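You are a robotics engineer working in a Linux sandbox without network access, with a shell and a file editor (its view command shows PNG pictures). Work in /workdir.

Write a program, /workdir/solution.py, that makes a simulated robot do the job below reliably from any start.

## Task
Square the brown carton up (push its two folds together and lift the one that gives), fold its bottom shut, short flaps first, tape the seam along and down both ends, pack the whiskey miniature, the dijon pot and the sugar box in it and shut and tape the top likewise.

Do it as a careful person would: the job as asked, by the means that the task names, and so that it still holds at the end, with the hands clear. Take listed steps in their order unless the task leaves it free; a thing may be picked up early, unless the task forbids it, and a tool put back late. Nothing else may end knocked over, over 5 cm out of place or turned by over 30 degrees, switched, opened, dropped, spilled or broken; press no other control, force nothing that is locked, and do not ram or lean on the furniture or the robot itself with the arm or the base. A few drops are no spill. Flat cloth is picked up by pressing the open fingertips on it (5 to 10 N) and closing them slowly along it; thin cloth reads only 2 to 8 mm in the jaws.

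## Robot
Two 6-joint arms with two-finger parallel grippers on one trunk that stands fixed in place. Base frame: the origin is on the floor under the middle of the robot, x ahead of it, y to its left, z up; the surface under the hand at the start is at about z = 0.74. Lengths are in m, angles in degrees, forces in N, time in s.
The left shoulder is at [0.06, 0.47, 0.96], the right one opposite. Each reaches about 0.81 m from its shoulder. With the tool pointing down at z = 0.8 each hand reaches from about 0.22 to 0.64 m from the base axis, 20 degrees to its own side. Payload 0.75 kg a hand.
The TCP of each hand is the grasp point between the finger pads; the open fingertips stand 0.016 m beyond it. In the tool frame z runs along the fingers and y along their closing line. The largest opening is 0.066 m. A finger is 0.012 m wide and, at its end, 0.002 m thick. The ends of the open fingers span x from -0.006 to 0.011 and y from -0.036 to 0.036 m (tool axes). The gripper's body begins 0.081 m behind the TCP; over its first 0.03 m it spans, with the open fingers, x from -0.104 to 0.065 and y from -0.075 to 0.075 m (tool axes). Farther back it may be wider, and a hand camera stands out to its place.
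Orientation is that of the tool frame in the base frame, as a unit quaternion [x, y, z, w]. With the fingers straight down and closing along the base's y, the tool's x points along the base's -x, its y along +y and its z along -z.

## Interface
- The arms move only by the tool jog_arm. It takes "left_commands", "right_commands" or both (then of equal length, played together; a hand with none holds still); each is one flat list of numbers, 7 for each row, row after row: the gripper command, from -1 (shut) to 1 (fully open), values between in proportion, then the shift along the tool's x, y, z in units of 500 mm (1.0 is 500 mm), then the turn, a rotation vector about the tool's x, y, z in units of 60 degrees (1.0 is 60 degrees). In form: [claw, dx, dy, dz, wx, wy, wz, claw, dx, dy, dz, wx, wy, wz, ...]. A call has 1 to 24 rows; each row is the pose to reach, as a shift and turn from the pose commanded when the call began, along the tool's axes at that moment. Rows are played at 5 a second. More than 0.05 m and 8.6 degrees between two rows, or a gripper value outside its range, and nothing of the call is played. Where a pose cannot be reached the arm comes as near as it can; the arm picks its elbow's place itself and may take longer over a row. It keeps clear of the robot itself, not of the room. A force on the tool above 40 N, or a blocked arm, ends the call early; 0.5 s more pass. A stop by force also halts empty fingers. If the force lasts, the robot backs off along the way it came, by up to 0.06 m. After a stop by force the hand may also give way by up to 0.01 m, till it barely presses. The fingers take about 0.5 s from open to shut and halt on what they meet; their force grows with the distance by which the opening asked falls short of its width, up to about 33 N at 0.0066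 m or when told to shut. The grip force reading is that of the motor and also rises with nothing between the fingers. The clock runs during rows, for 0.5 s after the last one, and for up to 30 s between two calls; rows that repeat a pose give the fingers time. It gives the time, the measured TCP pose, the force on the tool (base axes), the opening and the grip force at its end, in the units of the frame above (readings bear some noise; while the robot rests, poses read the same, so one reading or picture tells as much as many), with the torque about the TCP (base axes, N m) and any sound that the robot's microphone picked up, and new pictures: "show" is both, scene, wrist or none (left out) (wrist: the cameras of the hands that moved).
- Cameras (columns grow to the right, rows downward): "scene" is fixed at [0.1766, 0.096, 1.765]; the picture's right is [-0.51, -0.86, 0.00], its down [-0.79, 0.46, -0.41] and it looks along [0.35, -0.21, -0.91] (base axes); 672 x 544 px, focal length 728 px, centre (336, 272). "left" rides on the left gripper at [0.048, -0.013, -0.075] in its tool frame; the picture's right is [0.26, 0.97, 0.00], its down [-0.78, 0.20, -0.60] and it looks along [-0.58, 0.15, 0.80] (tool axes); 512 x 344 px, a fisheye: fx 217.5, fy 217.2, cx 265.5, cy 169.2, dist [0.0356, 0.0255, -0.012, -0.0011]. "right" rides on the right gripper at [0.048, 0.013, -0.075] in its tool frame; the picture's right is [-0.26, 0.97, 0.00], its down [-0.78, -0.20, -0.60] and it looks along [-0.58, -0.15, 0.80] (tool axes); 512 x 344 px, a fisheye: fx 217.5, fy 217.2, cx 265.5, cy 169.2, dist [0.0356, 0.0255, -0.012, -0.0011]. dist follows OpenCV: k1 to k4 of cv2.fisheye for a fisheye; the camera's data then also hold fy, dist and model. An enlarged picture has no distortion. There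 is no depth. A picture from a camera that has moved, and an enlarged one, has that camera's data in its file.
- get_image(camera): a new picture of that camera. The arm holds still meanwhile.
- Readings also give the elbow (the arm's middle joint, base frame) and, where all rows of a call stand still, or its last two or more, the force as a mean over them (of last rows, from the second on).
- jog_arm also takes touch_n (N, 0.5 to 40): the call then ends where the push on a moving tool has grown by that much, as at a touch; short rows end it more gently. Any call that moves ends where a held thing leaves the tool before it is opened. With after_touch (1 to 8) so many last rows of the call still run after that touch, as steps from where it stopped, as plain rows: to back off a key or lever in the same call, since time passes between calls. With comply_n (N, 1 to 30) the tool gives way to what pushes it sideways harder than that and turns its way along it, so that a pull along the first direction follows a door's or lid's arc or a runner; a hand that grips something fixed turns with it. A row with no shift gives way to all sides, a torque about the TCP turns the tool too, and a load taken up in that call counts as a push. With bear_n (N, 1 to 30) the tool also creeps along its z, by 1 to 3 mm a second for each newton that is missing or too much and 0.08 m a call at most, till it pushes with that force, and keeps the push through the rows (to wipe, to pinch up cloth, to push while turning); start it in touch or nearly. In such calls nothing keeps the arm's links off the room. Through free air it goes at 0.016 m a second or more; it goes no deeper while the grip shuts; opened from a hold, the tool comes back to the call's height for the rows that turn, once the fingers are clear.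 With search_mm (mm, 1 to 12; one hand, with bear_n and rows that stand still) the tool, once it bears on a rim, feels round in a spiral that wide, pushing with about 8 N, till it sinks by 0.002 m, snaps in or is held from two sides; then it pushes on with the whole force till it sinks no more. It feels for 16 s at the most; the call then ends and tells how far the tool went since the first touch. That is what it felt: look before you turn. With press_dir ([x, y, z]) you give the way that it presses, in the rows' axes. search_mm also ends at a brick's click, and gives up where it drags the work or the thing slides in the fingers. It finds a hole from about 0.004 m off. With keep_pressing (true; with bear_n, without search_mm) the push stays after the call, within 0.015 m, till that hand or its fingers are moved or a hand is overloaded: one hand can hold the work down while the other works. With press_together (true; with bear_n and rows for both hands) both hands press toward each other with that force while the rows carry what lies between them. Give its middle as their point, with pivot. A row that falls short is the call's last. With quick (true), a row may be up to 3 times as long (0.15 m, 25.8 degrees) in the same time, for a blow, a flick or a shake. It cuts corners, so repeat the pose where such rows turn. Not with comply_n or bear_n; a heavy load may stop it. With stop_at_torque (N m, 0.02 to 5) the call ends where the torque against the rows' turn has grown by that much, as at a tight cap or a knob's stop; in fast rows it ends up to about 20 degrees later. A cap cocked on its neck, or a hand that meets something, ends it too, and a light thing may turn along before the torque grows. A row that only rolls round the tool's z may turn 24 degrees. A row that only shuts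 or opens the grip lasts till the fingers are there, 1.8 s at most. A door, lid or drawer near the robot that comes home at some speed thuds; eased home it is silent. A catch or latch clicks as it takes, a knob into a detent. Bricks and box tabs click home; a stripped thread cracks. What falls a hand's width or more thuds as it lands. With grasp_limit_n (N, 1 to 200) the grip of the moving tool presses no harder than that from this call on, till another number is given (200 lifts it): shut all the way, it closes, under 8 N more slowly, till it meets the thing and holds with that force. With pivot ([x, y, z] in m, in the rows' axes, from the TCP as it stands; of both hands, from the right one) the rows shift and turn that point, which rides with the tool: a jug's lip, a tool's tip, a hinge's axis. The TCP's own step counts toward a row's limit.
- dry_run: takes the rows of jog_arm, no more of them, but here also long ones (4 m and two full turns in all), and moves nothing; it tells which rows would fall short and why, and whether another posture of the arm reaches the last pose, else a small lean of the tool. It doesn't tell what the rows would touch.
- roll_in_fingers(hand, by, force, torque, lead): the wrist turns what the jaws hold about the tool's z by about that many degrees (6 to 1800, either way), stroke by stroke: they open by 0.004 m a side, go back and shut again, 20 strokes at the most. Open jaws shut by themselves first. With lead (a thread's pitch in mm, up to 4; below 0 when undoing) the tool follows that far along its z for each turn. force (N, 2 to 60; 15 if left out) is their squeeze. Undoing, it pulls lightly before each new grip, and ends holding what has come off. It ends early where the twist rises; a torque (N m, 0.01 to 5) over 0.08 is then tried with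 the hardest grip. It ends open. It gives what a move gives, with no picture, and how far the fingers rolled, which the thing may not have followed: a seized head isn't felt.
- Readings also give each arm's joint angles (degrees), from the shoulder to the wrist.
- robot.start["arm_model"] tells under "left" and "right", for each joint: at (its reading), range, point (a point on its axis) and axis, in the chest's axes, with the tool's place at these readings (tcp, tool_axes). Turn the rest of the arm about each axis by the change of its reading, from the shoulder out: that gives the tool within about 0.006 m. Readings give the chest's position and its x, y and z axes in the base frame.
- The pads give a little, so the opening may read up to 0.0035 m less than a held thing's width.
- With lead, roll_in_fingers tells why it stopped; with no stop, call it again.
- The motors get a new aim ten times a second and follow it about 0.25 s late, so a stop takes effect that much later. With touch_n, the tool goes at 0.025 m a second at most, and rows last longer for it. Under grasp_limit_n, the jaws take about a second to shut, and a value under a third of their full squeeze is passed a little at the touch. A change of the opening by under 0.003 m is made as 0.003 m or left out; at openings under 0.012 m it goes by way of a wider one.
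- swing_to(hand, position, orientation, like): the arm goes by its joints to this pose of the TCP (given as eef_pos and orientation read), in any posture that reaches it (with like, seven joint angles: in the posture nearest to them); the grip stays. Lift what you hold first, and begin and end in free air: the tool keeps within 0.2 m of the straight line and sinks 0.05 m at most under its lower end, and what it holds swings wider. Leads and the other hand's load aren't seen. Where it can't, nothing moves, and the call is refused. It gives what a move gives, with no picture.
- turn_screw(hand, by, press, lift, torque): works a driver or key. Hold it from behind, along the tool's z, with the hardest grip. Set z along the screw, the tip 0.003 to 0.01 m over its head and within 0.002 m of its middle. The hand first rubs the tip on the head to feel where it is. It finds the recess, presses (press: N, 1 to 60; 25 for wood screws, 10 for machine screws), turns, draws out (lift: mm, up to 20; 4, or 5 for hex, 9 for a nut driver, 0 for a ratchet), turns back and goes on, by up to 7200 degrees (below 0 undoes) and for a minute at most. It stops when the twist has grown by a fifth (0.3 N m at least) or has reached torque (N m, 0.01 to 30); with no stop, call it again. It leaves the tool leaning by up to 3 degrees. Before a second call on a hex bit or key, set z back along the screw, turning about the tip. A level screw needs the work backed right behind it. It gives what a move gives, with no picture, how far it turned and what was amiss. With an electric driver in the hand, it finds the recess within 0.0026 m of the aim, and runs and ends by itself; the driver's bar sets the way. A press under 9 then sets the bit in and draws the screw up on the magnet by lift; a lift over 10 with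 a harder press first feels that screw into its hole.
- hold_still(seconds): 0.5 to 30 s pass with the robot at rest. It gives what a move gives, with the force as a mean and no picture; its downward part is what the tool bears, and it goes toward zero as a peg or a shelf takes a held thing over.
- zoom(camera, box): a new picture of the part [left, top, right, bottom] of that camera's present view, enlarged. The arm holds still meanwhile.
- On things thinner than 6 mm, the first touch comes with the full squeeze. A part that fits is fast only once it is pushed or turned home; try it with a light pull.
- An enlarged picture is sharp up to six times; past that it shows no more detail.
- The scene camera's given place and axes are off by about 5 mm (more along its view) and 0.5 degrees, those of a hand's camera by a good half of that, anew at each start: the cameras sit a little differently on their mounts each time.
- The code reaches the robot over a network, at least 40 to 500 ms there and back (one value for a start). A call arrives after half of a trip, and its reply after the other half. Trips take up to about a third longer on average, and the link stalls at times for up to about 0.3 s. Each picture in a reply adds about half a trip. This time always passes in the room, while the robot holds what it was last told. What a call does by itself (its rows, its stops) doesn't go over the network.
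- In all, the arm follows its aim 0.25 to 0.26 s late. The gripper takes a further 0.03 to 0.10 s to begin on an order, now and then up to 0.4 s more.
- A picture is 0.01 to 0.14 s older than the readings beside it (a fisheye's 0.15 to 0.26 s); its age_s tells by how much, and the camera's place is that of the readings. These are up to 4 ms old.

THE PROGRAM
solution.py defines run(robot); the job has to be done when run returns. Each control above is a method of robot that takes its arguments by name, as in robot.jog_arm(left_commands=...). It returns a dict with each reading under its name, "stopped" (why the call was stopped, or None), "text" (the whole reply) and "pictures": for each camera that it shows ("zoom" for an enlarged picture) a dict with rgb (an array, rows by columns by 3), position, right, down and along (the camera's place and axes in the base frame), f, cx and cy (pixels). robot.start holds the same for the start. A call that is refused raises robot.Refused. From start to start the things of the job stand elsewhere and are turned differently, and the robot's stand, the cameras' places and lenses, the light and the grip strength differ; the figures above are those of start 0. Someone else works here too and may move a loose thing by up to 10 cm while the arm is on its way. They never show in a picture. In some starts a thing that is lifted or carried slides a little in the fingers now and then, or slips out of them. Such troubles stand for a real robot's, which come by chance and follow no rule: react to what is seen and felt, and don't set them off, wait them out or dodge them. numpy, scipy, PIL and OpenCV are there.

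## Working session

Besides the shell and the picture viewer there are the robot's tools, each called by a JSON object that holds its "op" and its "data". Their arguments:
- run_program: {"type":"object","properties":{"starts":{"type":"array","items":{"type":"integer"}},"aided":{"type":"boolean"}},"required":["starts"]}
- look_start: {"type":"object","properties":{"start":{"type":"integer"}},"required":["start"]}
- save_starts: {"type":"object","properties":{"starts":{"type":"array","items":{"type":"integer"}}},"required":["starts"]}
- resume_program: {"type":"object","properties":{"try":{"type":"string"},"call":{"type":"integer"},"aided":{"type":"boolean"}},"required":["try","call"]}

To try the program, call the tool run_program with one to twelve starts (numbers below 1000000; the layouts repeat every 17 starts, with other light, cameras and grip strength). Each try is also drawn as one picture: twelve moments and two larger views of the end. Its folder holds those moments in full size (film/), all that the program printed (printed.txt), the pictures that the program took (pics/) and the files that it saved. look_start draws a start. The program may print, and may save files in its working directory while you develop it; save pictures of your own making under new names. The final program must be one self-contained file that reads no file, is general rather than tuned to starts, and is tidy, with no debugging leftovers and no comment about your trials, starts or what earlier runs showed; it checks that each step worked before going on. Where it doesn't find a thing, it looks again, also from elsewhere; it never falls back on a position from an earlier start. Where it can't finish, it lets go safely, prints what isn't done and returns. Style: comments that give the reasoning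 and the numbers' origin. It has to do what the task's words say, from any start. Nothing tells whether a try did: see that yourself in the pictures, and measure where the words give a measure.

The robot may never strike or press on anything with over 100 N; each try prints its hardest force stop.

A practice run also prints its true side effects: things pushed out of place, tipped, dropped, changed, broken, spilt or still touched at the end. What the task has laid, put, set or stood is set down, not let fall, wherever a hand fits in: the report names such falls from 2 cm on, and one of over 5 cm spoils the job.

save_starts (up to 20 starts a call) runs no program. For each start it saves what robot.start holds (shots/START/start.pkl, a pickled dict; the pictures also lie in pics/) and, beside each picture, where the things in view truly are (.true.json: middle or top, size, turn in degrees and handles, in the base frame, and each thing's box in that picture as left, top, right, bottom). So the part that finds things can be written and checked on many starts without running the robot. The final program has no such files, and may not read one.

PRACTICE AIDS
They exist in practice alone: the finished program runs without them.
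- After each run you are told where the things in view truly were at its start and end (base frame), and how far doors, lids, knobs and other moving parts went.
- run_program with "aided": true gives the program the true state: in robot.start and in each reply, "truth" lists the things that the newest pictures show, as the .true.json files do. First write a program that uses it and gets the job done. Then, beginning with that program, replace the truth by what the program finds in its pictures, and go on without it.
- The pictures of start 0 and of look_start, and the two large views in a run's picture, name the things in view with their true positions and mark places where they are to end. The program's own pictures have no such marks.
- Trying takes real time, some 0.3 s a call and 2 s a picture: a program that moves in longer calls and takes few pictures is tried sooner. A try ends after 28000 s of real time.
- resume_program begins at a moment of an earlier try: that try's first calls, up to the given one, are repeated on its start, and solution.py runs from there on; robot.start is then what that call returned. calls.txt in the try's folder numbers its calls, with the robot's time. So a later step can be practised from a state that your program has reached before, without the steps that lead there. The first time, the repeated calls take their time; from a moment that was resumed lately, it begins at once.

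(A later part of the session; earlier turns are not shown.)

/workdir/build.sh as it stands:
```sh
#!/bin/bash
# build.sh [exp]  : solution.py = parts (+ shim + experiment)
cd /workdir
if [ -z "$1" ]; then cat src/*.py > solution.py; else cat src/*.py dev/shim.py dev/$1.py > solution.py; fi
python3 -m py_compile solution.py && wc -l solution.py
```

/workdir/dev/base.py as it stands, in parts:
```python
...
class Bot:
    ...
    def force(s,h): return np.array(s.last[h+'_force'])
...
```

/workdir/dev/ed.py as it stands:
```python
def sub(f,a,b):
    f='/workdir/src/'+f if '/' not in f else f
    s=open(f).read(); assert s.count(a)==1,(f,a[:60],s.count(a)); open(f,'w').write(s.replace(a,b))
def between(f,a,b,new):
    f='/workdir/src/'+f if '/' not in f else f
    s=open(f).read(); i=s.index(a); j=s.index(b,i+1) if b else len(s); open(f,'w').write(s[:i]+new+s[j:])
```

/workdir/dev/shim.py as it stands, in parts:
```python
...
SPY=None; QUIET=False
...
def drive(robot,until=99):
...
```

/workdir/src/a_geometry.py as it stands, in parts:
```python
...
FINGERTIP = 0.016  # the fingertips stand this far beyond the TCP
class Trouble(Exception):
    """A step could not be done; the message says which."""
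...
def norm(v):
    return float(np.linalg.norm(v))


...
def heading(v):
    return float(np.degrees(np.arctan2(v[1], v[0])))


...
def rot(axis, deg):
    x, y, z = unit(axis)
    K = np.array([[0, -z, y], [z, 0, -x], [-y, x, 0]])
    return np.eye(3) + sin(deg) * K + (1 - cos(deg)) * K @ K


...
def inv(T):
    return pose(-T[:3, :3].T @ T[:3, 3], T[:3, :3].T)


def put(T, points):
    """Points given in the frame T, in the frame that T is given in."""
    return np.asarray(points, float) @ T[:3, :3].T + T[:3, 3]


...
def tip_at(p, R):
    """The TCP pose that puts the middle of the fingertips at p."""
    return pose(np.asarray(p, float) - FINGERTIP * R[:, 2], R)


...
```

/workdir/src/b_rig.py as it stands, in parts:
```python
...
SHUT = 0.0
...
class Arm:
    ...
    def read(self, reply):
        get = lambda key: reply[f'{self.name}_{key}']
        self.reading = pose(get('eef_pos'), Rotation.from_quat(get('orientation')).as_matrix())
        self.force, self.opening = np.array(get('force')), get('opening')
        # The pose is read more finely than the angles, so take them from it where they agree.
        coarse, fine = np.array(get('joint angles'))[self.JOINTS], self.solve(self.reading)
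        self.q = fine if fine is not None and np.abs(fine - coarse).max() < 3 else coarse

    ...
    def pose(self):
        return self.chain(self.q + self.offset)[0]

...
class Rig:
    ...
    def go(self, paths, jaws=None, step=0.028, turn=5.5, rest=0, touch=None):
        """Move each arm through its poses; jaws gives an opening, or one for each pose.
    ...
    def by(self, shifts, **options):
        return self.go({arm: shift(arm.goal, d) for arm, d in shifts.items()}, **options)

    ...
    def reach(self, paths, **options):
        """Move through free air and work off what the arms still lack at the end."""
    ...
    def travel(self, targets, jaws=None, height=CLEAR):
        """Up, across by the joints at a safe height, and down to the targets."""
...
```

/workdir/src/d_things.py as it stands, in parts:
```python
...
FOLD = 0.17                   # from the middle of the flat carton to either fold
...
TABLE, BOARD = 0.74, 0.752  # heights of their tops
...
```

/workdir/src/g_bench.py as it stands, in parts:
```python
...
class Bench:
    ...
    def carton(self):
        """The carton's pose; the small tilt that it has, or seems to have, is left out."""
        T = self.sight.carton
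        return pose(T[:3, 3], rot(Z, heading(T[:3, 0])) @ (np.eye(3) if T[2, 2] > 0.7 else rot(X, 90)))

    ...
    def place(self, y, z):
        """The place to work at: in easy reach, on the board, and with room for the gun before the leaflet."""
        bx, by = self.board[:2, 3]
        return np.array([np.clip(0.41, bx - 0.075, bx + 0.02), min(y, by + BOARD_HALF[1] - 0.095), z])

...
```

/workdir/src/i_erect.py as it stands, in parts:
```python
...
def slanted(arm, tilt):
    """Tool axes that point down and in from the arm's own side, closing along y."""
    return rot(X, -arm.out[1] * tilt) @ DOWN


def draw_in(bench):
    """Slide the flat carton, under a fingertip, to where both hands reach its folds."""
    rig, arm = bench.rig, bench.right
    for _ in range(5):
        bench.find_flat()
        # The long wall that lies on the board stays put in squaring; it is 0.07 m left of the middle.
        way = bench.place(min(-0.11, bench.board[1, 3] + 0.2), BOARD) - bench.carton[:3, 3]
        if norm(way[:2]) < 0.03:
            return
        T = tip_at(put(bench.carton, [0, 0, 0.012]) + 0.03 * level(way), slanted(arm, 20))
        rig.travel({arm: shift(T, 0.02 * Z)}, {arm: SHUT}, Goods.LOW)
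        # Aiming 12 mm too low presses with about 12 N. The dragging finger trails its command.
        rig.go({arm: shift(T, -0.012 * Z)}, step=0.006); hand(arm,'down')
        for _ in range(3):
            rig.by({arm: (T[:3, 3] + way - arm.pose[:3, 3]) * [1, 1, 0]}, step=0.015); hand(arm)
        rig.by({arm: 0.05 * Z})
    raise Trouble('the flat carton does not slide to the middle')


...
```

```bash
cd /workdir && python3 - <<'E'
import json,glob
t=json.load(open(glob.glob('/workdir/shots/5/**/*scene*.true.json',recursive=True)[0]))
L=t if isinstance(t,list) else t.get('things',t)
for x in L:
    if 'wall' in x['name'] or x['name']=='brown carton': print({k:v for k,v in x.items() if k not in('box',)})
E
cat > dev/exp.py <<'E'
QUIET=True
def open_out(bench,F,start):
    rig, left, right = bench.rig, bench.left, bench.right; F0=F
    def tr(both=False):
        SPY.get_image(camera='left'); T=dict(SPY.fresh)
        if both or 'left wall' not in T: SPY.get_image(camera='right'); T.update(SPY.fresh)
        return T
    first=True; lt=rt=35
    for lz in (-1,1.5,3):
      for rz in (5,6.5,8,9.5):
        T=tr(True); lw=np.array(T['left wall']['centre']); yaw=heading(lw-np.array(T['back wall']['centre']))-90
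        F=pose([0,0,0],rot(Z,yaw)); F[:3,3]=lw-F[:3,:3]@[0,0.1,0]; F[2,3]=BOARD
        at=lambda arm,y,z:F@tip_at([0,y,z/1e3],slanted(arm,35))
        tz=lambda a:put(inv(F)@a.pose,FINGERTIP*Z)[2]*1e3
        P={left:at(left,FOLD+0.012,25),right:at(right,-FOLD-0.02,25)}
        rig.travel(P,{left:SHUT,right:SHUT},0.87) if first else rig.go(P)
        first=False
        rig.reach({left:at(left,FOLD+0.012,lz+1),right:at(right,-FOLD-0.012,rz)})
        dl=dr=0
        for y in (0.008,0.006,0.004):
            rig.go({left:at(left,FOLD+y,lz+dl),right:at(right,-FOLD-y,rz+dr)},step=0.004)
            dl+=0.7*(lz-tz(left))*(lz>0); dr+=0.7*(rz-tz(right))
        p=0.008
        rig.go({left:at(left,FOLD-p,lz+dl+1),right:at(right,-FOLD+p,rz+dr+1)},step=0.004)
        z0=[round(tz(a),1) for a in (left,right)]
        p=0.014
        for _ in range(9):
            rig.go({left:at(left,FOLD-p,lz+dl+2),right:at(right,-FOLD+p,rz+dr+18)},step=0.004)
            T=tr(); a=T['left wall']['now']
            if a>3 or max(norm(left.force),norm(right.force))>31: break
            p+=0.003
        print(f"{lz},{rz}",*z0,'ang',a,f"F {left.force[1]:.0f}/{-right.force[1]:.0f} yaw {yaw:.0f} y {F[1,3]:.2f} span {norm(left.pose[:3,3]-right.pose[:3,3])*1e3:.0f}")
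        rig.go({left:at(left,FOLD-0.01,lz+2),right:at(right,-FOLD+0.01,rz+4)},step=0.006)
        F=F0
        rig.go({left:at(left,FOLD-0.008,lz+2),right:at(right,-FOLD+0.008,rz+3)},step=0.006)
        rig.go({left:at(left,FOLD+0.02,5),right:at(right,-FOLD-0.02,8)},step=0.008)
        rig.by({left:0.02*Z,right:0.02*Z})
    raise Trouble('x')
def run(robot): drive(robot)
E
sed -i "s/; hand(arm,'down')//; s/step=0.015); hand(arm)/step=0.015)/" src/i_erect.py; ./build.sh exp
```

```text
{'name': 'brown carton', 'centre': [0.472, -0.029, 0.754], 'size': [0.2, 0.101, 0.004], 'yaw': -90.0, 'tilt': 0, 'foot_top_z': [0.752, 0.755]}
{'name': 'brown carton back wall', 'centre': [0.472, -0.169, 0.763], 'moves': 'turns', 'axis': [-1.0, 0.01, 0.0], 'pivot': [0.471, -0.269, 0.761], 'now': 178.0, 'shut_open': [90.0, 0.0]}
{'name': 'brown carton left wall', 'centre': [0.472, 0.001, 0.76], 'moves': 'turns', 'axis': [-1.0, 0.01, 0.0], 'pivot': [0.472, -0.069, 0.761], 'now': 2.0, 'shut_open': [90.0, 0.0]}
1937 solution.py
```

{"op": "resume_program", "data": {"try": "071_start19", "call": 169, "aided": true}}

```text
start 19: the program ran to its end; ended at 304 s after 41 calls; force stops 1, the hardest at 40 N; side effects: parcel gun is still touched; picture: runs/077_start19/film.png
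truly, at the start (base frame, m): brown carton middle [0.321, -0.087, 0.754], turned -90.0 degrees; whiskey miniature middle [0.225, 0.2, 0.792], turned -15.0 degrees; brown carton inside top [0.277, -0.087, 0.825], turned -90.0 degrees; dijon pot middle [0.394, 0.209, 0.785], turned -51.0 degrees; sugar box middle [0.505, 0.086, 0.791], turned -151.0 degrees; brown carton left wall middle [0.321, -0.057, 0.76], turned to 2.0 degrees (shut 90.0, open 0.0); brown carton left top flap middle [0.404, -0.056, 0.76], turned to 0.0 degrees (shut 90.0, open 0.0); brown carton front top flap middle [0.408, -0.087, 0.754], turned to 0.0 degrees (shut 90.0, open 0.0); grey packing board middle [0.347, -0.157, 0.746], turned -90.0 degrees; brown carton left bottom flap middle [0.239, -0.057, 0.76], turned to 0.0 degrees (shut 90.0, open 0.0); brown carton back wall middle [0.322, -0.227, 0.763], turned to 178.0 degrees (shut 90.0, open 0.0); brown carton front bottom flap middle [0.235, -0.087, 0.754], turned to 0.0 degrees (shut 90.0, open 0.0); brown carton back top flap middle [0.408, -0.226, 0.763], turned to 0.0 degrees (shut 90.0, open 0.0); brown carton back bottom flap middle [0.236, -0.227, 0.763], turned to 0.0 degrees (shut 90.0, open 0.0); carton leaflet middle [0.671, -0.151, 0.873], turned -88.0 degrees; red tape gun middle [0.347, -0.472, 0.781], turned 0.0 degrees
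truly, at the end (base frame, m): whiskey miniature middle [0.313, 0.458, 0.78], turned -15.0 degrees; brown carton inside top [0.32, -0.04, 0.825], turned -92.0 degrees; dijon pot middle [0.435, 0.456, 0.773], turned -51.0 degrees; sugar box middle [0.555, 0.452, 0.779], turned -141.0 degrees; brown carton left wall middle [0.366, -0.011, 0.76], turned to 2.0 degrees (shut 90.0, open 0.0); brown carton right wall middle [0.359, -0.211, 0.756], turned to 2.0 degrees (shut 90.0, open 0.0); brown carton left bottom flap middle [0.283, -0.008, 0.76], turned to 0.0 degrees (shut 90.0, open 0.0); brown carton left top flap middle [0.448, -0.014, 0.76], turned to 0.0 degrees (shut 90.0, open 0.0); brown carton back wall middle [0.36, -0.181, 0.763], turned to 178.0 degrees (shut 90.0, open 0.0); brown carton right bottom flap middle [0.277, -0.208, 0.756], turned to -0.0 degrees (shut 90.0, open 0.0); brown carton front bottom flap middle [0.278, -0.038, 0.754], turned to 0.1 degrees (shut 90.0, open 0.0); brown carton front top flap middle [0.451, -0.044, 0.754], turned to 0.1 degrees (shut 90.0, open 0.0); brown carton back top flap middle [0.446, -0.184, 0.763], turned to 0.0 degrees (shut 90.0, open 0.0); grey packing board middle [0.347, -0.157, 0.746], turned -90.0 degrees; brown carton back bottom flap middle [0.274, -0.178, 0.763], turned to 0.0 degrees (shut 90.0, open 0.0); red tape gun middle [0.348, -0.466, 0.784], turned -3.0 degrees
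truly, parts that move: brown carton left wall turns from 90 (shut) to 0 (open) degrees: 2 at the start, 2 to 2 on the way, 2 at the end; brown carton left top flap turns from 90 (shut) to 0 (open) degrees: 0 at the start, 0 to 0 on the way, 0 at the end; brown carton front top flap turns from 90 (shut) to 0 (open) degrees: 0 at the start, 0 to 0.1 on the way, 0.1 at the end; brown carton left bottom flap turns from 90 (shut) to 0 (open) degrees: 0 at the start, 0 to 0 on the way, 0 at the end; brown carton back wall turns from 90 (shut) to 0 (open) degrees: 178 at the start, 178 to 178 on the way, 178 at the end; brown carton front bottom flap turns from 90 (shut) to 0 (open) degrees: 0 at the start, 0 to 0.1 on the way, 0.1 at the end; brown carton back top flap turns from 90 (shut) to 0 (open) degrees: 0 at the start, 0 to 0 on the way, 0 at the end; brown carton back bottom flap turns from 90 (shut) to 0 (open) degrees: 0 at the start, 0 to 0 on the way, 0 at the end
  [stop] 209 stopped in row 1 (right hand): the force on the tool passed its limit at 40 N (the reading
TROUBLE in squaring the carton up # 209 : stopped in row 1 (right hand): the force on the tool passed its limit at 40 N (the readings are from after the stop); the commanded pose is now the measured one
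   # 210  backB=0 backT=0 backW=178 frontB=0 frontT=0 leftB=0 leftT=0 leftW=2
```

```bash
cd /workdir && python3 - <<'E'
exec(open('/workdir/dev/ed.py').read())
sub('i_erect.py','''        # The long wall that lies on the board stays put in squaring; it is 0.07 m left of the middle.
        way = bench.place(min(-0.11, bench.board[1, 3] + 0.2), BOARD) - bench.carton[:3, 3]''','''        # The right hand has to clear the gun, and the left one needs board under it.
        way = bench.place(np.clip(-0.11, *bench.board[1, 3] + [0.1, 0.19]), BOARD) - bench.carton[:3, 3]''')
E
./build.sh exp
```

```text
1937 solution.py
```

{"op": "resume_program", "data": {"try": "067_start26", "call": 186, "aided": true}}

```text
start 26: the program ran to its end; ended at 518 s after 275 calls; force stops 0; side effects: parcel is still touched; picture: runs/078_start26/film.png
truly, at the start (base frame, m): brown carton middle [0.428, -0.157, 0.754], turned -90.0 degrees; whiskey miniature middle [0.345, 0.157, 0.792], turned 141.0 degrees; brown carton inside top [0.383, -0.157, 0.825], turned -90.0 degrees; dijon pot middle [0.476, 0.256, 0.766], turned -2.0 degrees; sugar box middle [0.598, 0.102, 0.791], turned 97.0 degrees; brown carton left bottom flap middle [0.346, -0.127, 0.76], turned to 0.0 degrees (shut 90.0, open 0.0); brown carton front bottom flap middle [0.342, -0.157, 0.754], turned to 0.0 degrees (shut 90.0, open 0.0); brown carton back bottom flap middle [0.342, -0.297, 0.763], turned to 0.0 degrees (shut 90.0, open 0.0); brown carton left wall middle [0.428, -0.127, 0.76], turned to 2.0 degrees (shut 90.0, open 0.0); brown carton back wall middle [0.428, -0.297, 0.763], turned to 178.0 degrees (shut 90.0, open 0.0); grey packing board middle [0.453, -0.227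, 0.746], turned -90.0 degrees; brown carton left top flap middle [0.511, -0.127, 0.76], turned to 0.0 degrees (shut 90.0, open 0.0); brown carton front top flap middle [0.514, -0.157, 0.754], turned to 0.0 degrees (shut 90.0, open 0.0); brown carton back top flap middle [0.514, -0.297, 0.763], turned to 0.0 degrees (shut 90.0, open 0.0)
truly, at the end (base frame, m): brown carton middle [0.408, -0.016, 0.77], turned -90.0 degrees; whiskey miniature middle [0.304, 0.461, 0.78], turned 141.0 degrees; brown carton inside top [0.364, -0.023, 0.842], turned -90.0 degrees; dijon pot middle [0.426, 0.468, 0.773], turned -45.0 degrees; sugar box middle [0.544, 0.461, 0.779], turned 100.0 degrees; brown carton left wall middle [0.408, 0.013, 0.779], turned to 2.0 degrees (shut 90.0, open 0.0); grey packing board middle [0.453, -0.227, 0.746], turned -90.0 degrees; brown carton left bottom flap middle [0.326, 0.013, 0.779], turned to 0.0 degrees (shut 90.0, open 0.0); brown carton left top flap middle [0.491, 0.013, 0.779], turned to -0.0 degrees (shut 90.0, open 0.0); brown carton right wall middle [0.409, -0.186, 0.758], turned to 2.0 degrees (shut 90.0, open 0.0); brown carton front bottom flap middle [0.322, -0.017, 0.77], turned to 0.3 degrees (shut 90.0, open 0.0); brown carton front top flap middle [0.495, -0.016, 0.771], turned to 0.4 degrees (shut 90.0, open 0.0); brown carton right bottom flap middle [0.327, -0.186, 0.758], turned to 0.4 degrees (shut 90.0, open 0.0); brown carton back wall middle [0.409, -0.157, 0.767], turned to 178.0 degrees (shut 90.0, open 0.0); brown carton back bottom flap middle [0.323, -0.157, 0.767], turned to 0.0 degrees (shut 90.0, open 0.0); brown carton back top flap middle [0.495, -0.156, 0.767], turned to -0.0 degrees (shut 90.0, open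 0.0)
truly, parts that move: brown carton left bottom flap turns from 90 (shut) to 0 (open) degrees: 0 at the start, 0 to 0 on the way, 0 at the end; brown carton front bottom flap turns from 90 (shut) to 0 (open) degrees: 0 at the start, 0 to 0.4 on the way, 0.3 at the end; brown carton back bottom flap turns from 90 (shut) to 0 (open) degrees: 0 at the start, 0 to 0 on the way, 0 at the end; brown carton left wall turns from 90 (shut) to 0 (open) degrees: 2 at the start, 2 to 7.9 on the way, 2 at the end; brown carton back wall turns from 90 (shut) to 0 (open) degrees: 178 at the start, 172.1 to 178 on the way, 178 at the end; brown carton left top flap turns from 90 (shut) to 0 (open) degrees: 0 at the start, 0 to 0 on the way, -0 at the end; brown carton front top flap turns from 90 (shut) to 0 (open) degrees: 0 at the start, 0 to 0.4 on the way, 0.4 at the end; brown carton back top flap turns from 90 (shut) to 0 (open) degrees: 0 at the start, 0 to 0 on the way, -0 at the end
-1,5 -1.8 3.5 ang 2.0 F 31/24 yaw 0 y -0.10 span 362
-1,6.5 -1.6 5.3 ang 7.2 F 28/22 yaw 0 y -0.09 span 362
-1,8 -1.7 6.8 ang 7.9 F 28/23 yaw 0 y -0.09 span 361
-1,9.5 -1.7 8.1 ang 2.0 F 29/24 yaw 0 y -0.09 span 362
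1.5,5 0.7 4.1 ang 6.6 F 30/22 yaw 0 y -0.09 span 361
1.5,6.5 -0.1 6.2 ang 7.3 F 24/20 yaw 0 y -0.09 span 362
1.5,8 -1.2 7.2 ang 2.0 F 28/23 yaw 0 y -0.09 span 362
1.5,9.5 4.9 10.0 ang 2.0 F 7/4 yaw 0 y -0.08 span 284
3,5 1.1 4.7 ang 6.4 F 27/22 yaw 0 y -0.09 span 361
3,6.5 -0.0 6.6 ang 2.2 F 29/24 yaw 0 y -0.09 span 362
3,8 4.8 9.4 ang 2.0 F 7/2 yaw 0 y -0.09 span 284
3,9.5 5.4 10.3 ang 2.0 F 7/4 yaw -0 y -0.09 span 285
TROUBLE in squaring the carton up # 460 : x
   # 461 true [ 0.408 -0.086  0.768] yaw -89.7 err [ -1. -23. -16.] 89.3 backB=0 backT=-0 backW=178 frontB=0 frontT=0 leftB=0 leftT=-0 leftW=2 rightB=0 rightW=2
```

```bash
cd /workdir; ls; wc -l src/*.py dev/*.py
```

```text
__pycache__
build.sh
dev
last.sh
lastpics.sh
mont.py
pics
runs
shots
solution.py
src
start0
state
v
   175 src/a_geometry.py
   303 src/b_rig.py
   116 src/c_fit.py
   154 src/d_things.py
   113 src/e_find.py
   169 src/f_sight.py
   157 src/g_bench.py
   157 src/h_goods.py
   160 src/i_erect.py
   123 src/j_flaps.py
   135 src/k_tape.py
    20 src/z_job.py
    13 dev/an1.py
    24 dev/an2.py
   220 dev/base.py
    14 dev/cal1.py
    32 dev/cal2.py
     6 dev/ed.py
    39 dev/exp.py
    33 dev/fake.py
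     2 dev/go.py
    17 dev/rect.py
   116 dev/shim.py
   274 dev/steps.py
    35 dev/survey.py
    28 dev/t1.py
    26 dev/t10.py
    14 dev/t11.py
     6 dev/t12.py
    11 dev/t13.py
    20 dev/t14.py
    16 dev/t15.py
    26 dev/t2.py
    18 dev/t3.py
    24 dev/t4.py
    36 dev/t5.py
    26 dev/t6.py
    15 dev/t7.py
     7 dev/t8.py
     8 dev/t9.py
    17 dev/vt.py
  2905 total
```

```bash
cd /workdir; cat src/a_geometry.py src/b_rig.py
```

```text
import re
from collections import namedtuple

import cv2
import numpy as np
from scipy.spatial.transform import Rotation

# ---------------------------------------------------------------------------
# Geometry. Poses are 4x4 matrices, lengths in m, angles in degrees.
# ---------------------------------------------------------------------------

X, Y, Z = np.eye(3)
FINGERTIP = 0.016  # the fingertips stand this far beyond the TCP


class Trouble(Exception):
    """A step could not be done; the message says which."""


class Slipped(Trouble):
    """What a hand held has left it."""


def sin(deg):
    return np.sin(np.radians(deg))


def cos(deg):
    return np.cos(np.radians(deg))


def norm(v):
    return float(np.linalg.norm(v))


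def unit(v):
    return np.asarray(v, float) / np.linalg.norm(v)


def level(v):
    """The horizontal direction of a vector."""
    return unit([v[0], v[1], 0.0])


def heading(v):
    return float(np.degrees(np.arctan2(v[1], v[0])))


def wrap(angle, period=360.0):
    return (angle + period / 2) % period - period / 2


def rot(axis, deg):
    x, y, z = unit(axis)
    K = np.array([[0, -z, y], [z, 0, -x], [-y, x, 0]])
    return np.eye(3) + sin(deg) * K + (1 - cos(deg)) * K @ K


def rotvec(R):
    return Rotation.from_matrix(R).as_rotvec(degrees=True)


def from_rotvec(v):
    return Rotation.from_rotvec(np.array(v, float), degrees=True).as_matrix()


def pose(p=(0, 0, 0), R=np.eye(3)):
    T = np.eye(4)
    T[:3, :3], T[:3, 3] = R, p
    return T


def inv(T):
    return pose(-T[:3, :3].T @ T[:3, 3], T[:3, :3].T)


def put(T, points):
    """Points given in the frame T, in the frame that T is given in."""
    return np.asarray(points, float) @ T[:3, :3].T + T[:3, 3]


def shift(T, d):
    return pose(T[:3, 3] + np.asarray(d, float), T[:3, :3])


def about(T, point, axis, deg):
    R = rot(axis, deg)
    return pose(point + R @ (T[:3, 3] - point), R @ T[:3, :3])


def twist(x, point):
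    """The motion that turns about a point by the rotation vector x[3:] and shifts by x[:3]."""
    R = from_rotvec(x[3:6])
    return pose(point - R @ point + x[:3], R)


def blend(A, B, t):
    turn = from_rotvec(t * rotvec(A[:3, :3].T @ B[:3, :3]))
    return pose(A[:3, 3] + t * (B[:3, 3] - A[:3, 3]), A[:3, :3] @ turn)


def apart(A, B):
    """Distance and angle between two poses."""
    return norm(A[:3, 3] - B[:3, 3]), norm(rotvec(A[:3, :3].T @ B[:3, :3]))


def aim(z, y):
    """Tool axes with the fingers along z and the closing line as near to y as can be."""
    z = unit(z)
    x = unit(np.cross(y, z))
    return np.column_stack([x, np.cross(z, x), z])


def tip_at(p, R):
    """The TCP pose that puts the middle of the fingertips at p."""
    return pose(np.asarray(p, float) - FINGERTIP * R[:, 2], R)


DOWN = aim(-Z, Y)


# ---------------------------------------------------------------------------
# Cameras
# ---------------------------------------------------------------------------

def project(pic, points):
    """Pixel (column, row) of points in a picture."""
    d = np.asarray(points, float) - pic['position']
    x, y, z = d @ pic['right'], d @ pic['down'], d @ pic['along']
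    if pic.get('model') == 'fisheye':
        r = np.maximum(np.hypot(x, y), 1e-9)
        t = np.minimum(np.arctan2(r, z), 1.5)
        k = pic['dist']
        s = t * (1 + k[0] * t**2 + k[1] * t**4 + k[2] * t**6 + k[3] * t**8) / r
    else:
        s = 1 / np.maximum(z, 1e-3)
    return np.stack([pic['cx'] + pic['f'] * x * s, pic['cy'] + pic.get('fy', pic['f']) * y * s], -1)


def rays(pic, pixels):
    """Unit directions in which pixels look."""
    pixels = np.asarray(pixels, float)
    x = (pixels[..., 0] - pic['cx']) / pic['f']
    y = (pixels[..., 1] - pic['cy']) / pic.get('fy', pic['f'])
    z = np.ones_like(x)
    if pic.get('model') == 'fisheye':
        r = t = np.maximum(np.hypot(x, y), 1e-9)
        k = pic['dist']
        for _ in range(8):
            t = r / (1 + k[0] * t**2 + k[1] * t**4 + k[2] * t**6 + k[3] * t**8)
        x, y, z = x * np.sin(t) / r, y * np.sin(t) / r, np.cos(t)
    d = x[..., None] * pic['right'] + y[..., None] * pic['down'] + z[..., None] * pic['along']
    return d / np.linalg.norm(d, axis=-1, keepdims=True)


def on_plane(pic, pixels, z):
    """Where pixels meet the level plane at height z."""
    d = rays(pic, pixels)
    return pic['position'] + d * ((z - pic['position'][2]) / np.minimum(d[..., 2], -1e-3))[..., None]


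def camera_pose(pic):
    return pose(pic['position'], aim(pic['along'], pic['down']))


def moved(pic, T):
    """The picture with its camera carried along by the rigid motion T."""
    axes = {k: T[:3, :3] @ pic[k] for k in ('right', 'down', 'along')}
    return {**pic, **axes, 'position': put(T, pic['position'])}


def in_view(pic, pixels, margin=2):
    rows, cols = pic['rgb'].shape[:2]
    u, v = pixels[..., 0], pixels[..., 1]
    return (u >= margin) & (u < cols - 1 - margin) & (v >= margin) & (v < rows - 1 - margin)


# ---------------------------------------------------------------------------
# The arms
# ---------------------------------------------------------------------------

OPEN = 0.066   # widest opening of the jaws
SHUT = 0.0
CAMERA = np.array([0.048, 0, -0.075])  # in the tool frame
CLEAR = 0.95   # a hand that stays above this height passes over the carton's flaps
DECK = (0.175, 0.833)  # x and z of the front edge of the deck that the arms stand on
# Corners of the hand in the tool frame: fingertips, rail, camera and the bracket opposite it.
HULL = np.array([[0, 0.036, 0.016], [0, -0.036, 0.016], [0, 0.075, -0.081], [0, -0.075, -0.081],
                 [0.065, 0, -0.07], [-0.104, 0.02, -0.081], [-0.104, -0.02, -0.081]])


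class Arm:
    """One arm: its kinematics, how it trails its command, and what is known of its errors.

    All poses that go in and out are true ones: the offsets of the joints'
    readings, which Sight estimates, are taken care of here.
    """

    JOINTS = [0, 1, 3, 4, 5, 6]  # the third of the seven readings is a dummy
    UPPER, FORE, HAND, KINK = 0.3058, 0.300, 0.200, 11.23  # links and the upper arm's bend, from arm_model
    EASY_REACH = 0.58  # shoulder to wrist; farther out the elbow is nearly straight and hard to steer
    GIVE = np.array([0.5, 0.7, 0.6, 0.9, 0.9, 5.0])  # degrees that a joint yields per N m, measured

    def __init__(self, name, start):
        self.name = name
        self.out = Y if name == 'left' else -Y  # toward its own side
        model = start['arm_model'][name]
        self.shoulder = np.add(start['chest position'], model['point'][1])
        self.low, self.high = np.array(model['range'])[self.JOINTS].T
        self.offset = np.zeros(6)      # true joint angles minus their readings
        self.drag = np.zeros(6)        # -1 to 1: the way each joint last moved against its friction
        self.load = (0.0, np.zeros(3))  # weight of what it holds, and where in the tool frame
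        self.holding = None
        self.read(start)
        self.jaws = min(self.opening, OPEN)
        self.sync()

    def read(self, reply):
        get = lambda key: reply[f'{self.name}_{key}']
        self.reading = pose(get('eef_pos'), Rotation.from_quat(get('orientation')).as_matrix())
        self.force, self.opening = np.array(get('force')), get('opening')
        # The pose is read more finely than the angles, so take them from it where they agree.
        coarse, fine = np.array(get('joint angles'))[self.JOINTS], self.solve(self.reading)
        self.q = fine if fine is not None and np.abs(fine - coarse).max() < 3 else coarse

    @property
    def pose(self):
        return self.chain(self.q + self.offset)[0]

    def sync(self):
        """Take the present place as the goal, and infer the command that holds the arm there."""
        self.goal_q = self.q + self.offset
        self.goal = self.pose
        self.command = self.command_for(self.goal_q, self.drag)

    def chain(self, q):
        """The tool's pose, the joints' axes and a point on each axis."""
        s = -self.out[1]
        base = rot(Z, s * q[0])
        elbow = self.shoulder + self.UPPER * (base @ rot(Y, q[1] + self.KINK))[:, 2]
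        fore = base @ rot(Y, q[1] + q[2])
        wrist = elbow + self.FORE * fore[:, 2]
        rolled = fore @ rot(Z, s * q[3])
        R = rolled @ rot(Y, q[4]) @ rot(Z, s * q[5])
        axes = np.array([s * Z, base[:, 1], base[:, 1], s * fore[:, 2], rolled[:, 1], s * R[:, 2]])
        points = np.array([self.shoulder, self.shoulder, elbow, wrist, wrist, wrist])
        return pose(wrist + self.HAND * R[:, 2], R), axes, points

    def wrist(self, T):
        return T[:3, 3] - self.HAND * T[:3, 2] - self.shoulder

    def solve(self, T):
        """Joint angles for a pose, elbow up and wrist unflipped as at the start; None if there are none."""
        w = self.wrist(T)
        d, s = norm(w), -self.out[1]
        if not 0.1 < d < self.UPPER + self.FORE - 0.001:
            return None
        slope = np.degrees(np.arctan2(np.hypot(w[0], w[1]), w[2]))
        a, b = (np.degrees(np.arccos((one**2 + d * d - other**2) / (2 * one * d)))
                for one, other in ((self.UPPER, self.FORE), (self.FORE, self.UPPER)))
        M = (rot(Z, heading(w)) @ rot(Y, slope + b)).T @ T[:3, :3]
        q = np.array([s * heading(w), slope - a - self.KINK, a + b + self.KINK, s * heading(M[:, 2]),
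                      np.degrees(np.arccos(np.clip(M[2, 2], -1, 1))), s * heading([-M[2, 0], M[2, 1]])])
        return q if (q > self.low).all() and (q < self.high).all() else None

    def easy(self, T, reach=EASY_REACH, bend=14):
        """Is the pose well within reach, off the joints' ends, the straight wrist and the robot's deck?"""
        q, hull = self.solve(T), put(T, HULL)
        return (q is not None and norm(self.wrist(T)) <= reach and q[4] > bend
                and (q > self.low + 6).all() and (q < self.high - 6).all()
                and not ((hull[:, 0] < DECK[0] + 0.02) & (hull[:, 2] < DECK[1] + 0.05)).any())

    def lean(self, T, axis, least=0):
        """The pose tilted about its fingertips, wrist toward the shoulder, as far as the reach needs."""
        tip = put(T, [0, 0, FINGERTIP])
        sign = -np.sign(np.cross(axis, -T[:3, 2]) @ self.wrist(T))
        for angle in range(least, 50):
            leaning = about(T, tip, axis, sign * angle)
            if norm(self.wrist(leaning)) <= self.EASY_REACH:
                break
        return leaning

    def above(self, T, height):
        """The pose raised till the whole hand clears a height, and drawn in if that is out of reach."""
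        T = shift(T, Z * max(0.0, height - put(T, HULL)[:, 2].min()))
        w = self.wrist(T)
        room = np.sqrt(max((self.EASY_REACH + 0.01)**2 - w[2]**2, 0.01))
        return shift(T, -level(w) * max(0.0, np.hypot(w[0], w[1]) - room))

    def viewing(self, target, offset, spin=0):
        """A pose to look at a target from that far off it, or from nearer the shoulder if need be.

        The camera looks 36 degrees inward, at the fingertips; the free half of
        its picture is centred 15 degrees off the fingers' direction.
        """
        eye = np.add(target, offset)
        for _ in range(40):
            R = aim(target - eye, rot(Z, spin) @ Y) @ rot(Y, 15)
            T = pose(eye - R @ CAMERA, R)
            if self.easy(T):
                return T
            eye = eye + 0.01 * level(self.shoulder - eye) * np.sign(norm(self.wrist(T)) - 0.4)
        raise Trouble(f'the {self.name} hand cannot look at {np.round(target, 2)}')

    def command_for(self, q, drag):
        """The pose to command so that the arm comes to rest at the true angles q.

        Each joint stops short by its friction and sags under the links' weight;
        the figures are fitted to readings against commands over the workspace.
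        """
        T, axes, points = self.chain(q)

        def torque(weight, point, carried_by=6):
            return (axes * np.cross(point - points, -weight * Z)).sum(1) * (np.arange(6) < carried_by)

        own = torque(8.8, points[2], 2) + torque(6.9, points[3], 3) + torque(7.8, points[3] + 0.09 * T[:3, 2], 5)
        sag = np.array([0, 0.18, -0.12, 0.03, 0, 0]) + np.array([0, 0.142, 0.125, 0.45, 0.45, 0]) * own
        sag += self.GIVE * torque(self.load[0], put(T, self.load[1]))
        friction = np.array([0.19, 0.58, 0.3, 0.24, 0.24, 0.18]) + np.array([0, 0.068, 0.035, 0, 0, 0]) * np.abs(own)
        return self.chain(np.clip(q - self.offset - sag + friction * drag, self.low + 1, self.high - 1))[0]

    def row(self, goal, jaws, before):
        """One row of a move, after the row before."""
        q = self.solve(goal)
        if q is None or np.abs(q - before.goal_q).max() > 90:
            raise Trouble(f'the {self.name} hand cannot reach {goal[:3, 3].round(2)}')
        drag = np.clip(before.drag + (q - before.goal_q) / 0.12, -1, 1)
        return Row(goal, q, drag, self.command_for(q, drag), jaws)


Row = namedtuple('Row', 'goal goal_q drag command jaws')


class Rig:
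    """Both arms, moved along paths of true poses."""

    def __init__(self, robot):
        self.robot = robot
        self.left, self.right = self.arms = Arm('left', robot.start), Arm('right', robot.start)
        self.heard = []

    def call(self, control, **arguments):
        reply = getattr(self.robot, control)(**arguments)
        if 'left_eef_pos' in reply:
            for arm in self.arms:
                arm.read(reply)
        self.heard += re.findall(r'heard: (.*)', reply['text'])
        return reply

    def rows(self, paths, jaws, step, turn, rest):
        """The paths cut into rows that jog_arm takes; the hands pass their waypoints together."""
        paths = {arm: list(np.reshape(path, (-1, 4, 4))) for arm, path in paths.items()}
        for arm in jaws:
            paths.setdefault(arm, [arm.goal])
        count = max(map(len, paths.values()))
        widths, rows = {}, {}
        for arm, path in paths.items():
            paths[arm] = [arm.goal] + path + path[-1:] * (count - len(path))
            width = np.broadcast_to(jaws.get(arm, arm.jaws), count)
            widths[arm] = [arm.jaws if np.ndim(jaws.get(arm)) else width[0], *width]
            rows[arm] = [Row(arm.goal, arm.goal_q, arm.drag, arm.command, widths[arm][0])]
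        for i in range(count):
            gaps = np.array([apart(path[i], path[i + 1]) for path in paths.values()])
            parts = max(1, int(np.ceil((gaps / [step, turn]).max())))
            for t in np.arange(1, parts + 1) / parts:
                new = {arm: arm.row(blend(path[i], path[i + 1], t), np.interp(t, [0, 1], widths[arm][i:i + 2]),
                                    rows[arm][-1]) for arm, path in paths.items()}
                # Reversing a joint's friction can make the command jump past a row's limit.
                jumps = np.array([apart(rows[arm][-1].command, new[arm].command) for arm in new])
                pieces = max(1, int(np.ceil((jumps / [0.048, 8.3]).max())))
                for arm, row in new.items():
                    last = rows[arm][-1].command
                    rows[arm] += [row._replace(command=blend(last, row.command, (k + 1) / pieces))
                                  for k in range(pieces)]
        return {arm: made[1:] + made[-1:] * rest for arm, made in rows.items()}

    def go(self, paths, jaws=None, step=0.028, turn=5.5, rest=0, touch=None):
        """Move each arm through its poses; jaws gives an opening, or one for each pose.

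        With touch (N) the move ends where the hand meets something, and True is
        returned. Any other stop raises Trouble.
        """
        rows = self.rows(paths, jaws or {}, step, turn, rest)
        total, done = len(next(iter(rows.values()))), 0
        size = int(np.ceil(total / np.ceil(total / 24)))
        while done < total:
            arguments = {'touch_n': touch} if touch else {}
            for arm in rows:
                moves = [(row.jaws, inv(arm.command) @ row.command) for row in rows[arm][done:done + size]]
                arguments[arm.name + '_commands'] = [
                    float(v) for width, D in moves
                    for v in (np.clip(2 * width / OPEN - 1, -1, 1), *D[:3, 3] / 0.5, *rotvec(D[:3, :3]) / 60)]
            reply = self.call('jog_arm', **arguments)
            why = reply['stopped'] or ''
            at = re.search(r'row (\d+)', why)
            done = min(total, done + (int(at.group(1)) if at else size))
            for arm in rows:
                arm.goal, arm.goal_q, arm.drag, arm.command, arm.jaws = rows[arm][done - 1]
            short = re.search(r'\w+ hand out of reach.*', reply['text'])
            if why or short:
                touched = 'as was asked' in why
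                for arm in rows:
                    # After a touch the command keeps its lead on the arm; after other stops it has none.
                    arm.drag = arm.drag * touched
                    arm.sync()
                if touched:
                    return True
                if short or 'left the tool' not in why:
                    raise Trouble(why or short.group(0))
                # A flap that springs off a finger is reported like a lost hold.
                for arm in rows:
                    if arm.holding and arm.opening < 0.012:
                        raise Slipped(f'the {arm.holding} slipped out of the fingers')
                ahead = {arm: made[min(done, total - 1):] for arm, made in rows.items()}
                return self.go({arm: [row.goal for row in made] for arm, made in ahead.items()},
                               {arm: [row.jaws for row in made] for arm, made in ahead.items()},
                               step, turn, 0, touch)
        return False

    def by(self, shifts, **options):
        return self.go({arm: shift(arm.goal, d) for arm, d in shifts.items()}, **options)

    def grip(self, jaws):
        """Set the openings and give the fingers time."""
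        self.go({}, jaws, rest=3)

    def reach(self, paths, **options):
        """Move through free air and work off what the arms still lack at the end."""
        self.go(paths, **options)
        goals = {arm: arm.goal for arm in paths}
        for _ in range(3):
            off = {arm: T for arm, T in goals.items() if apart(arm.pose, T)[0] > 0.0015}
            if not off:
                return
            for arm in off:
                arm.sync()
            self.go(off)

    def travel(self, targets, jaws=None, height=CLEAR):
        """Up, across by the joints at a safe height, and down to the targets."""
        paths = {}
        for arm, T in targets.items():
            ends = [arm.solve(arm.above(P, height)) for P in (arm.goal, T)]
            if ends[0] is None or ends[1] is None:
                raise Trouble(f'the {arm.name} hand has no way to {T[:3, 3].round(2)}')
            paths[arm] = ends
        count = 1 + int(max(np.abs(b - a).max() for a, b in paths.values()) / 5)
        self.go({arm: arm.above(arm.goal, height) for arm in targets})
        self.go({arm: [arm.above(arm.chain(a + (b - a) * (k + 1) / count)[0], height) for k in range(count)]
                 for arm, (a, b) in paths.items()}, jaws, step=0.04, turn=7.5)
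        self.reach(targets)

    def feel(self, arm, T, force, near):
        """Move toward T till the hand meets something; returns how far short of T it is then.

        The joints' friction reads as a force, most of all when a move begins. So the first 4 mm go
        unwatched, and a touch that is not near T counts only if a firmer try gets no farther.
        """
        self.go({arm: blend(arm.goal, T, 0.004 / max(apart(arm.goal, T)[0], 0.004))})
        short = np.inf
        for firmer in (0, 8, 8, 8, 8, 8):
            if not self.go({arm: T}, step=0.004, touch=force + firmer):
                return 0.0
            before, short = short, apart(arm.pose, T)[0]
            if short < near or before - short < 0.003:
                break
        return short

    def bear(self, goals, most, jaws=None):
        """Push on toward the goals against what resists, aiming at most that far beyond them."""
        extra = {arm: np.zeros(3) for arm in goals}
        for _ in range(4):
            self.go({arm: shift(T, extra[arm]) for arm, T in goals.items()}, jaws, step=0.006, rest=1)
            lacking = {arm: T[:3, 3] - arm.pose[:3, 3] for arm, T in goals.items()}
            if max(map(norm, lacking.values())) < 0.003:
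                return
            for arm, d in lacking.items():
                extra[arm] = (extra[arm] + d) * min(1.0, most / max(norm(extra[arm] + d), 1e-6))
```

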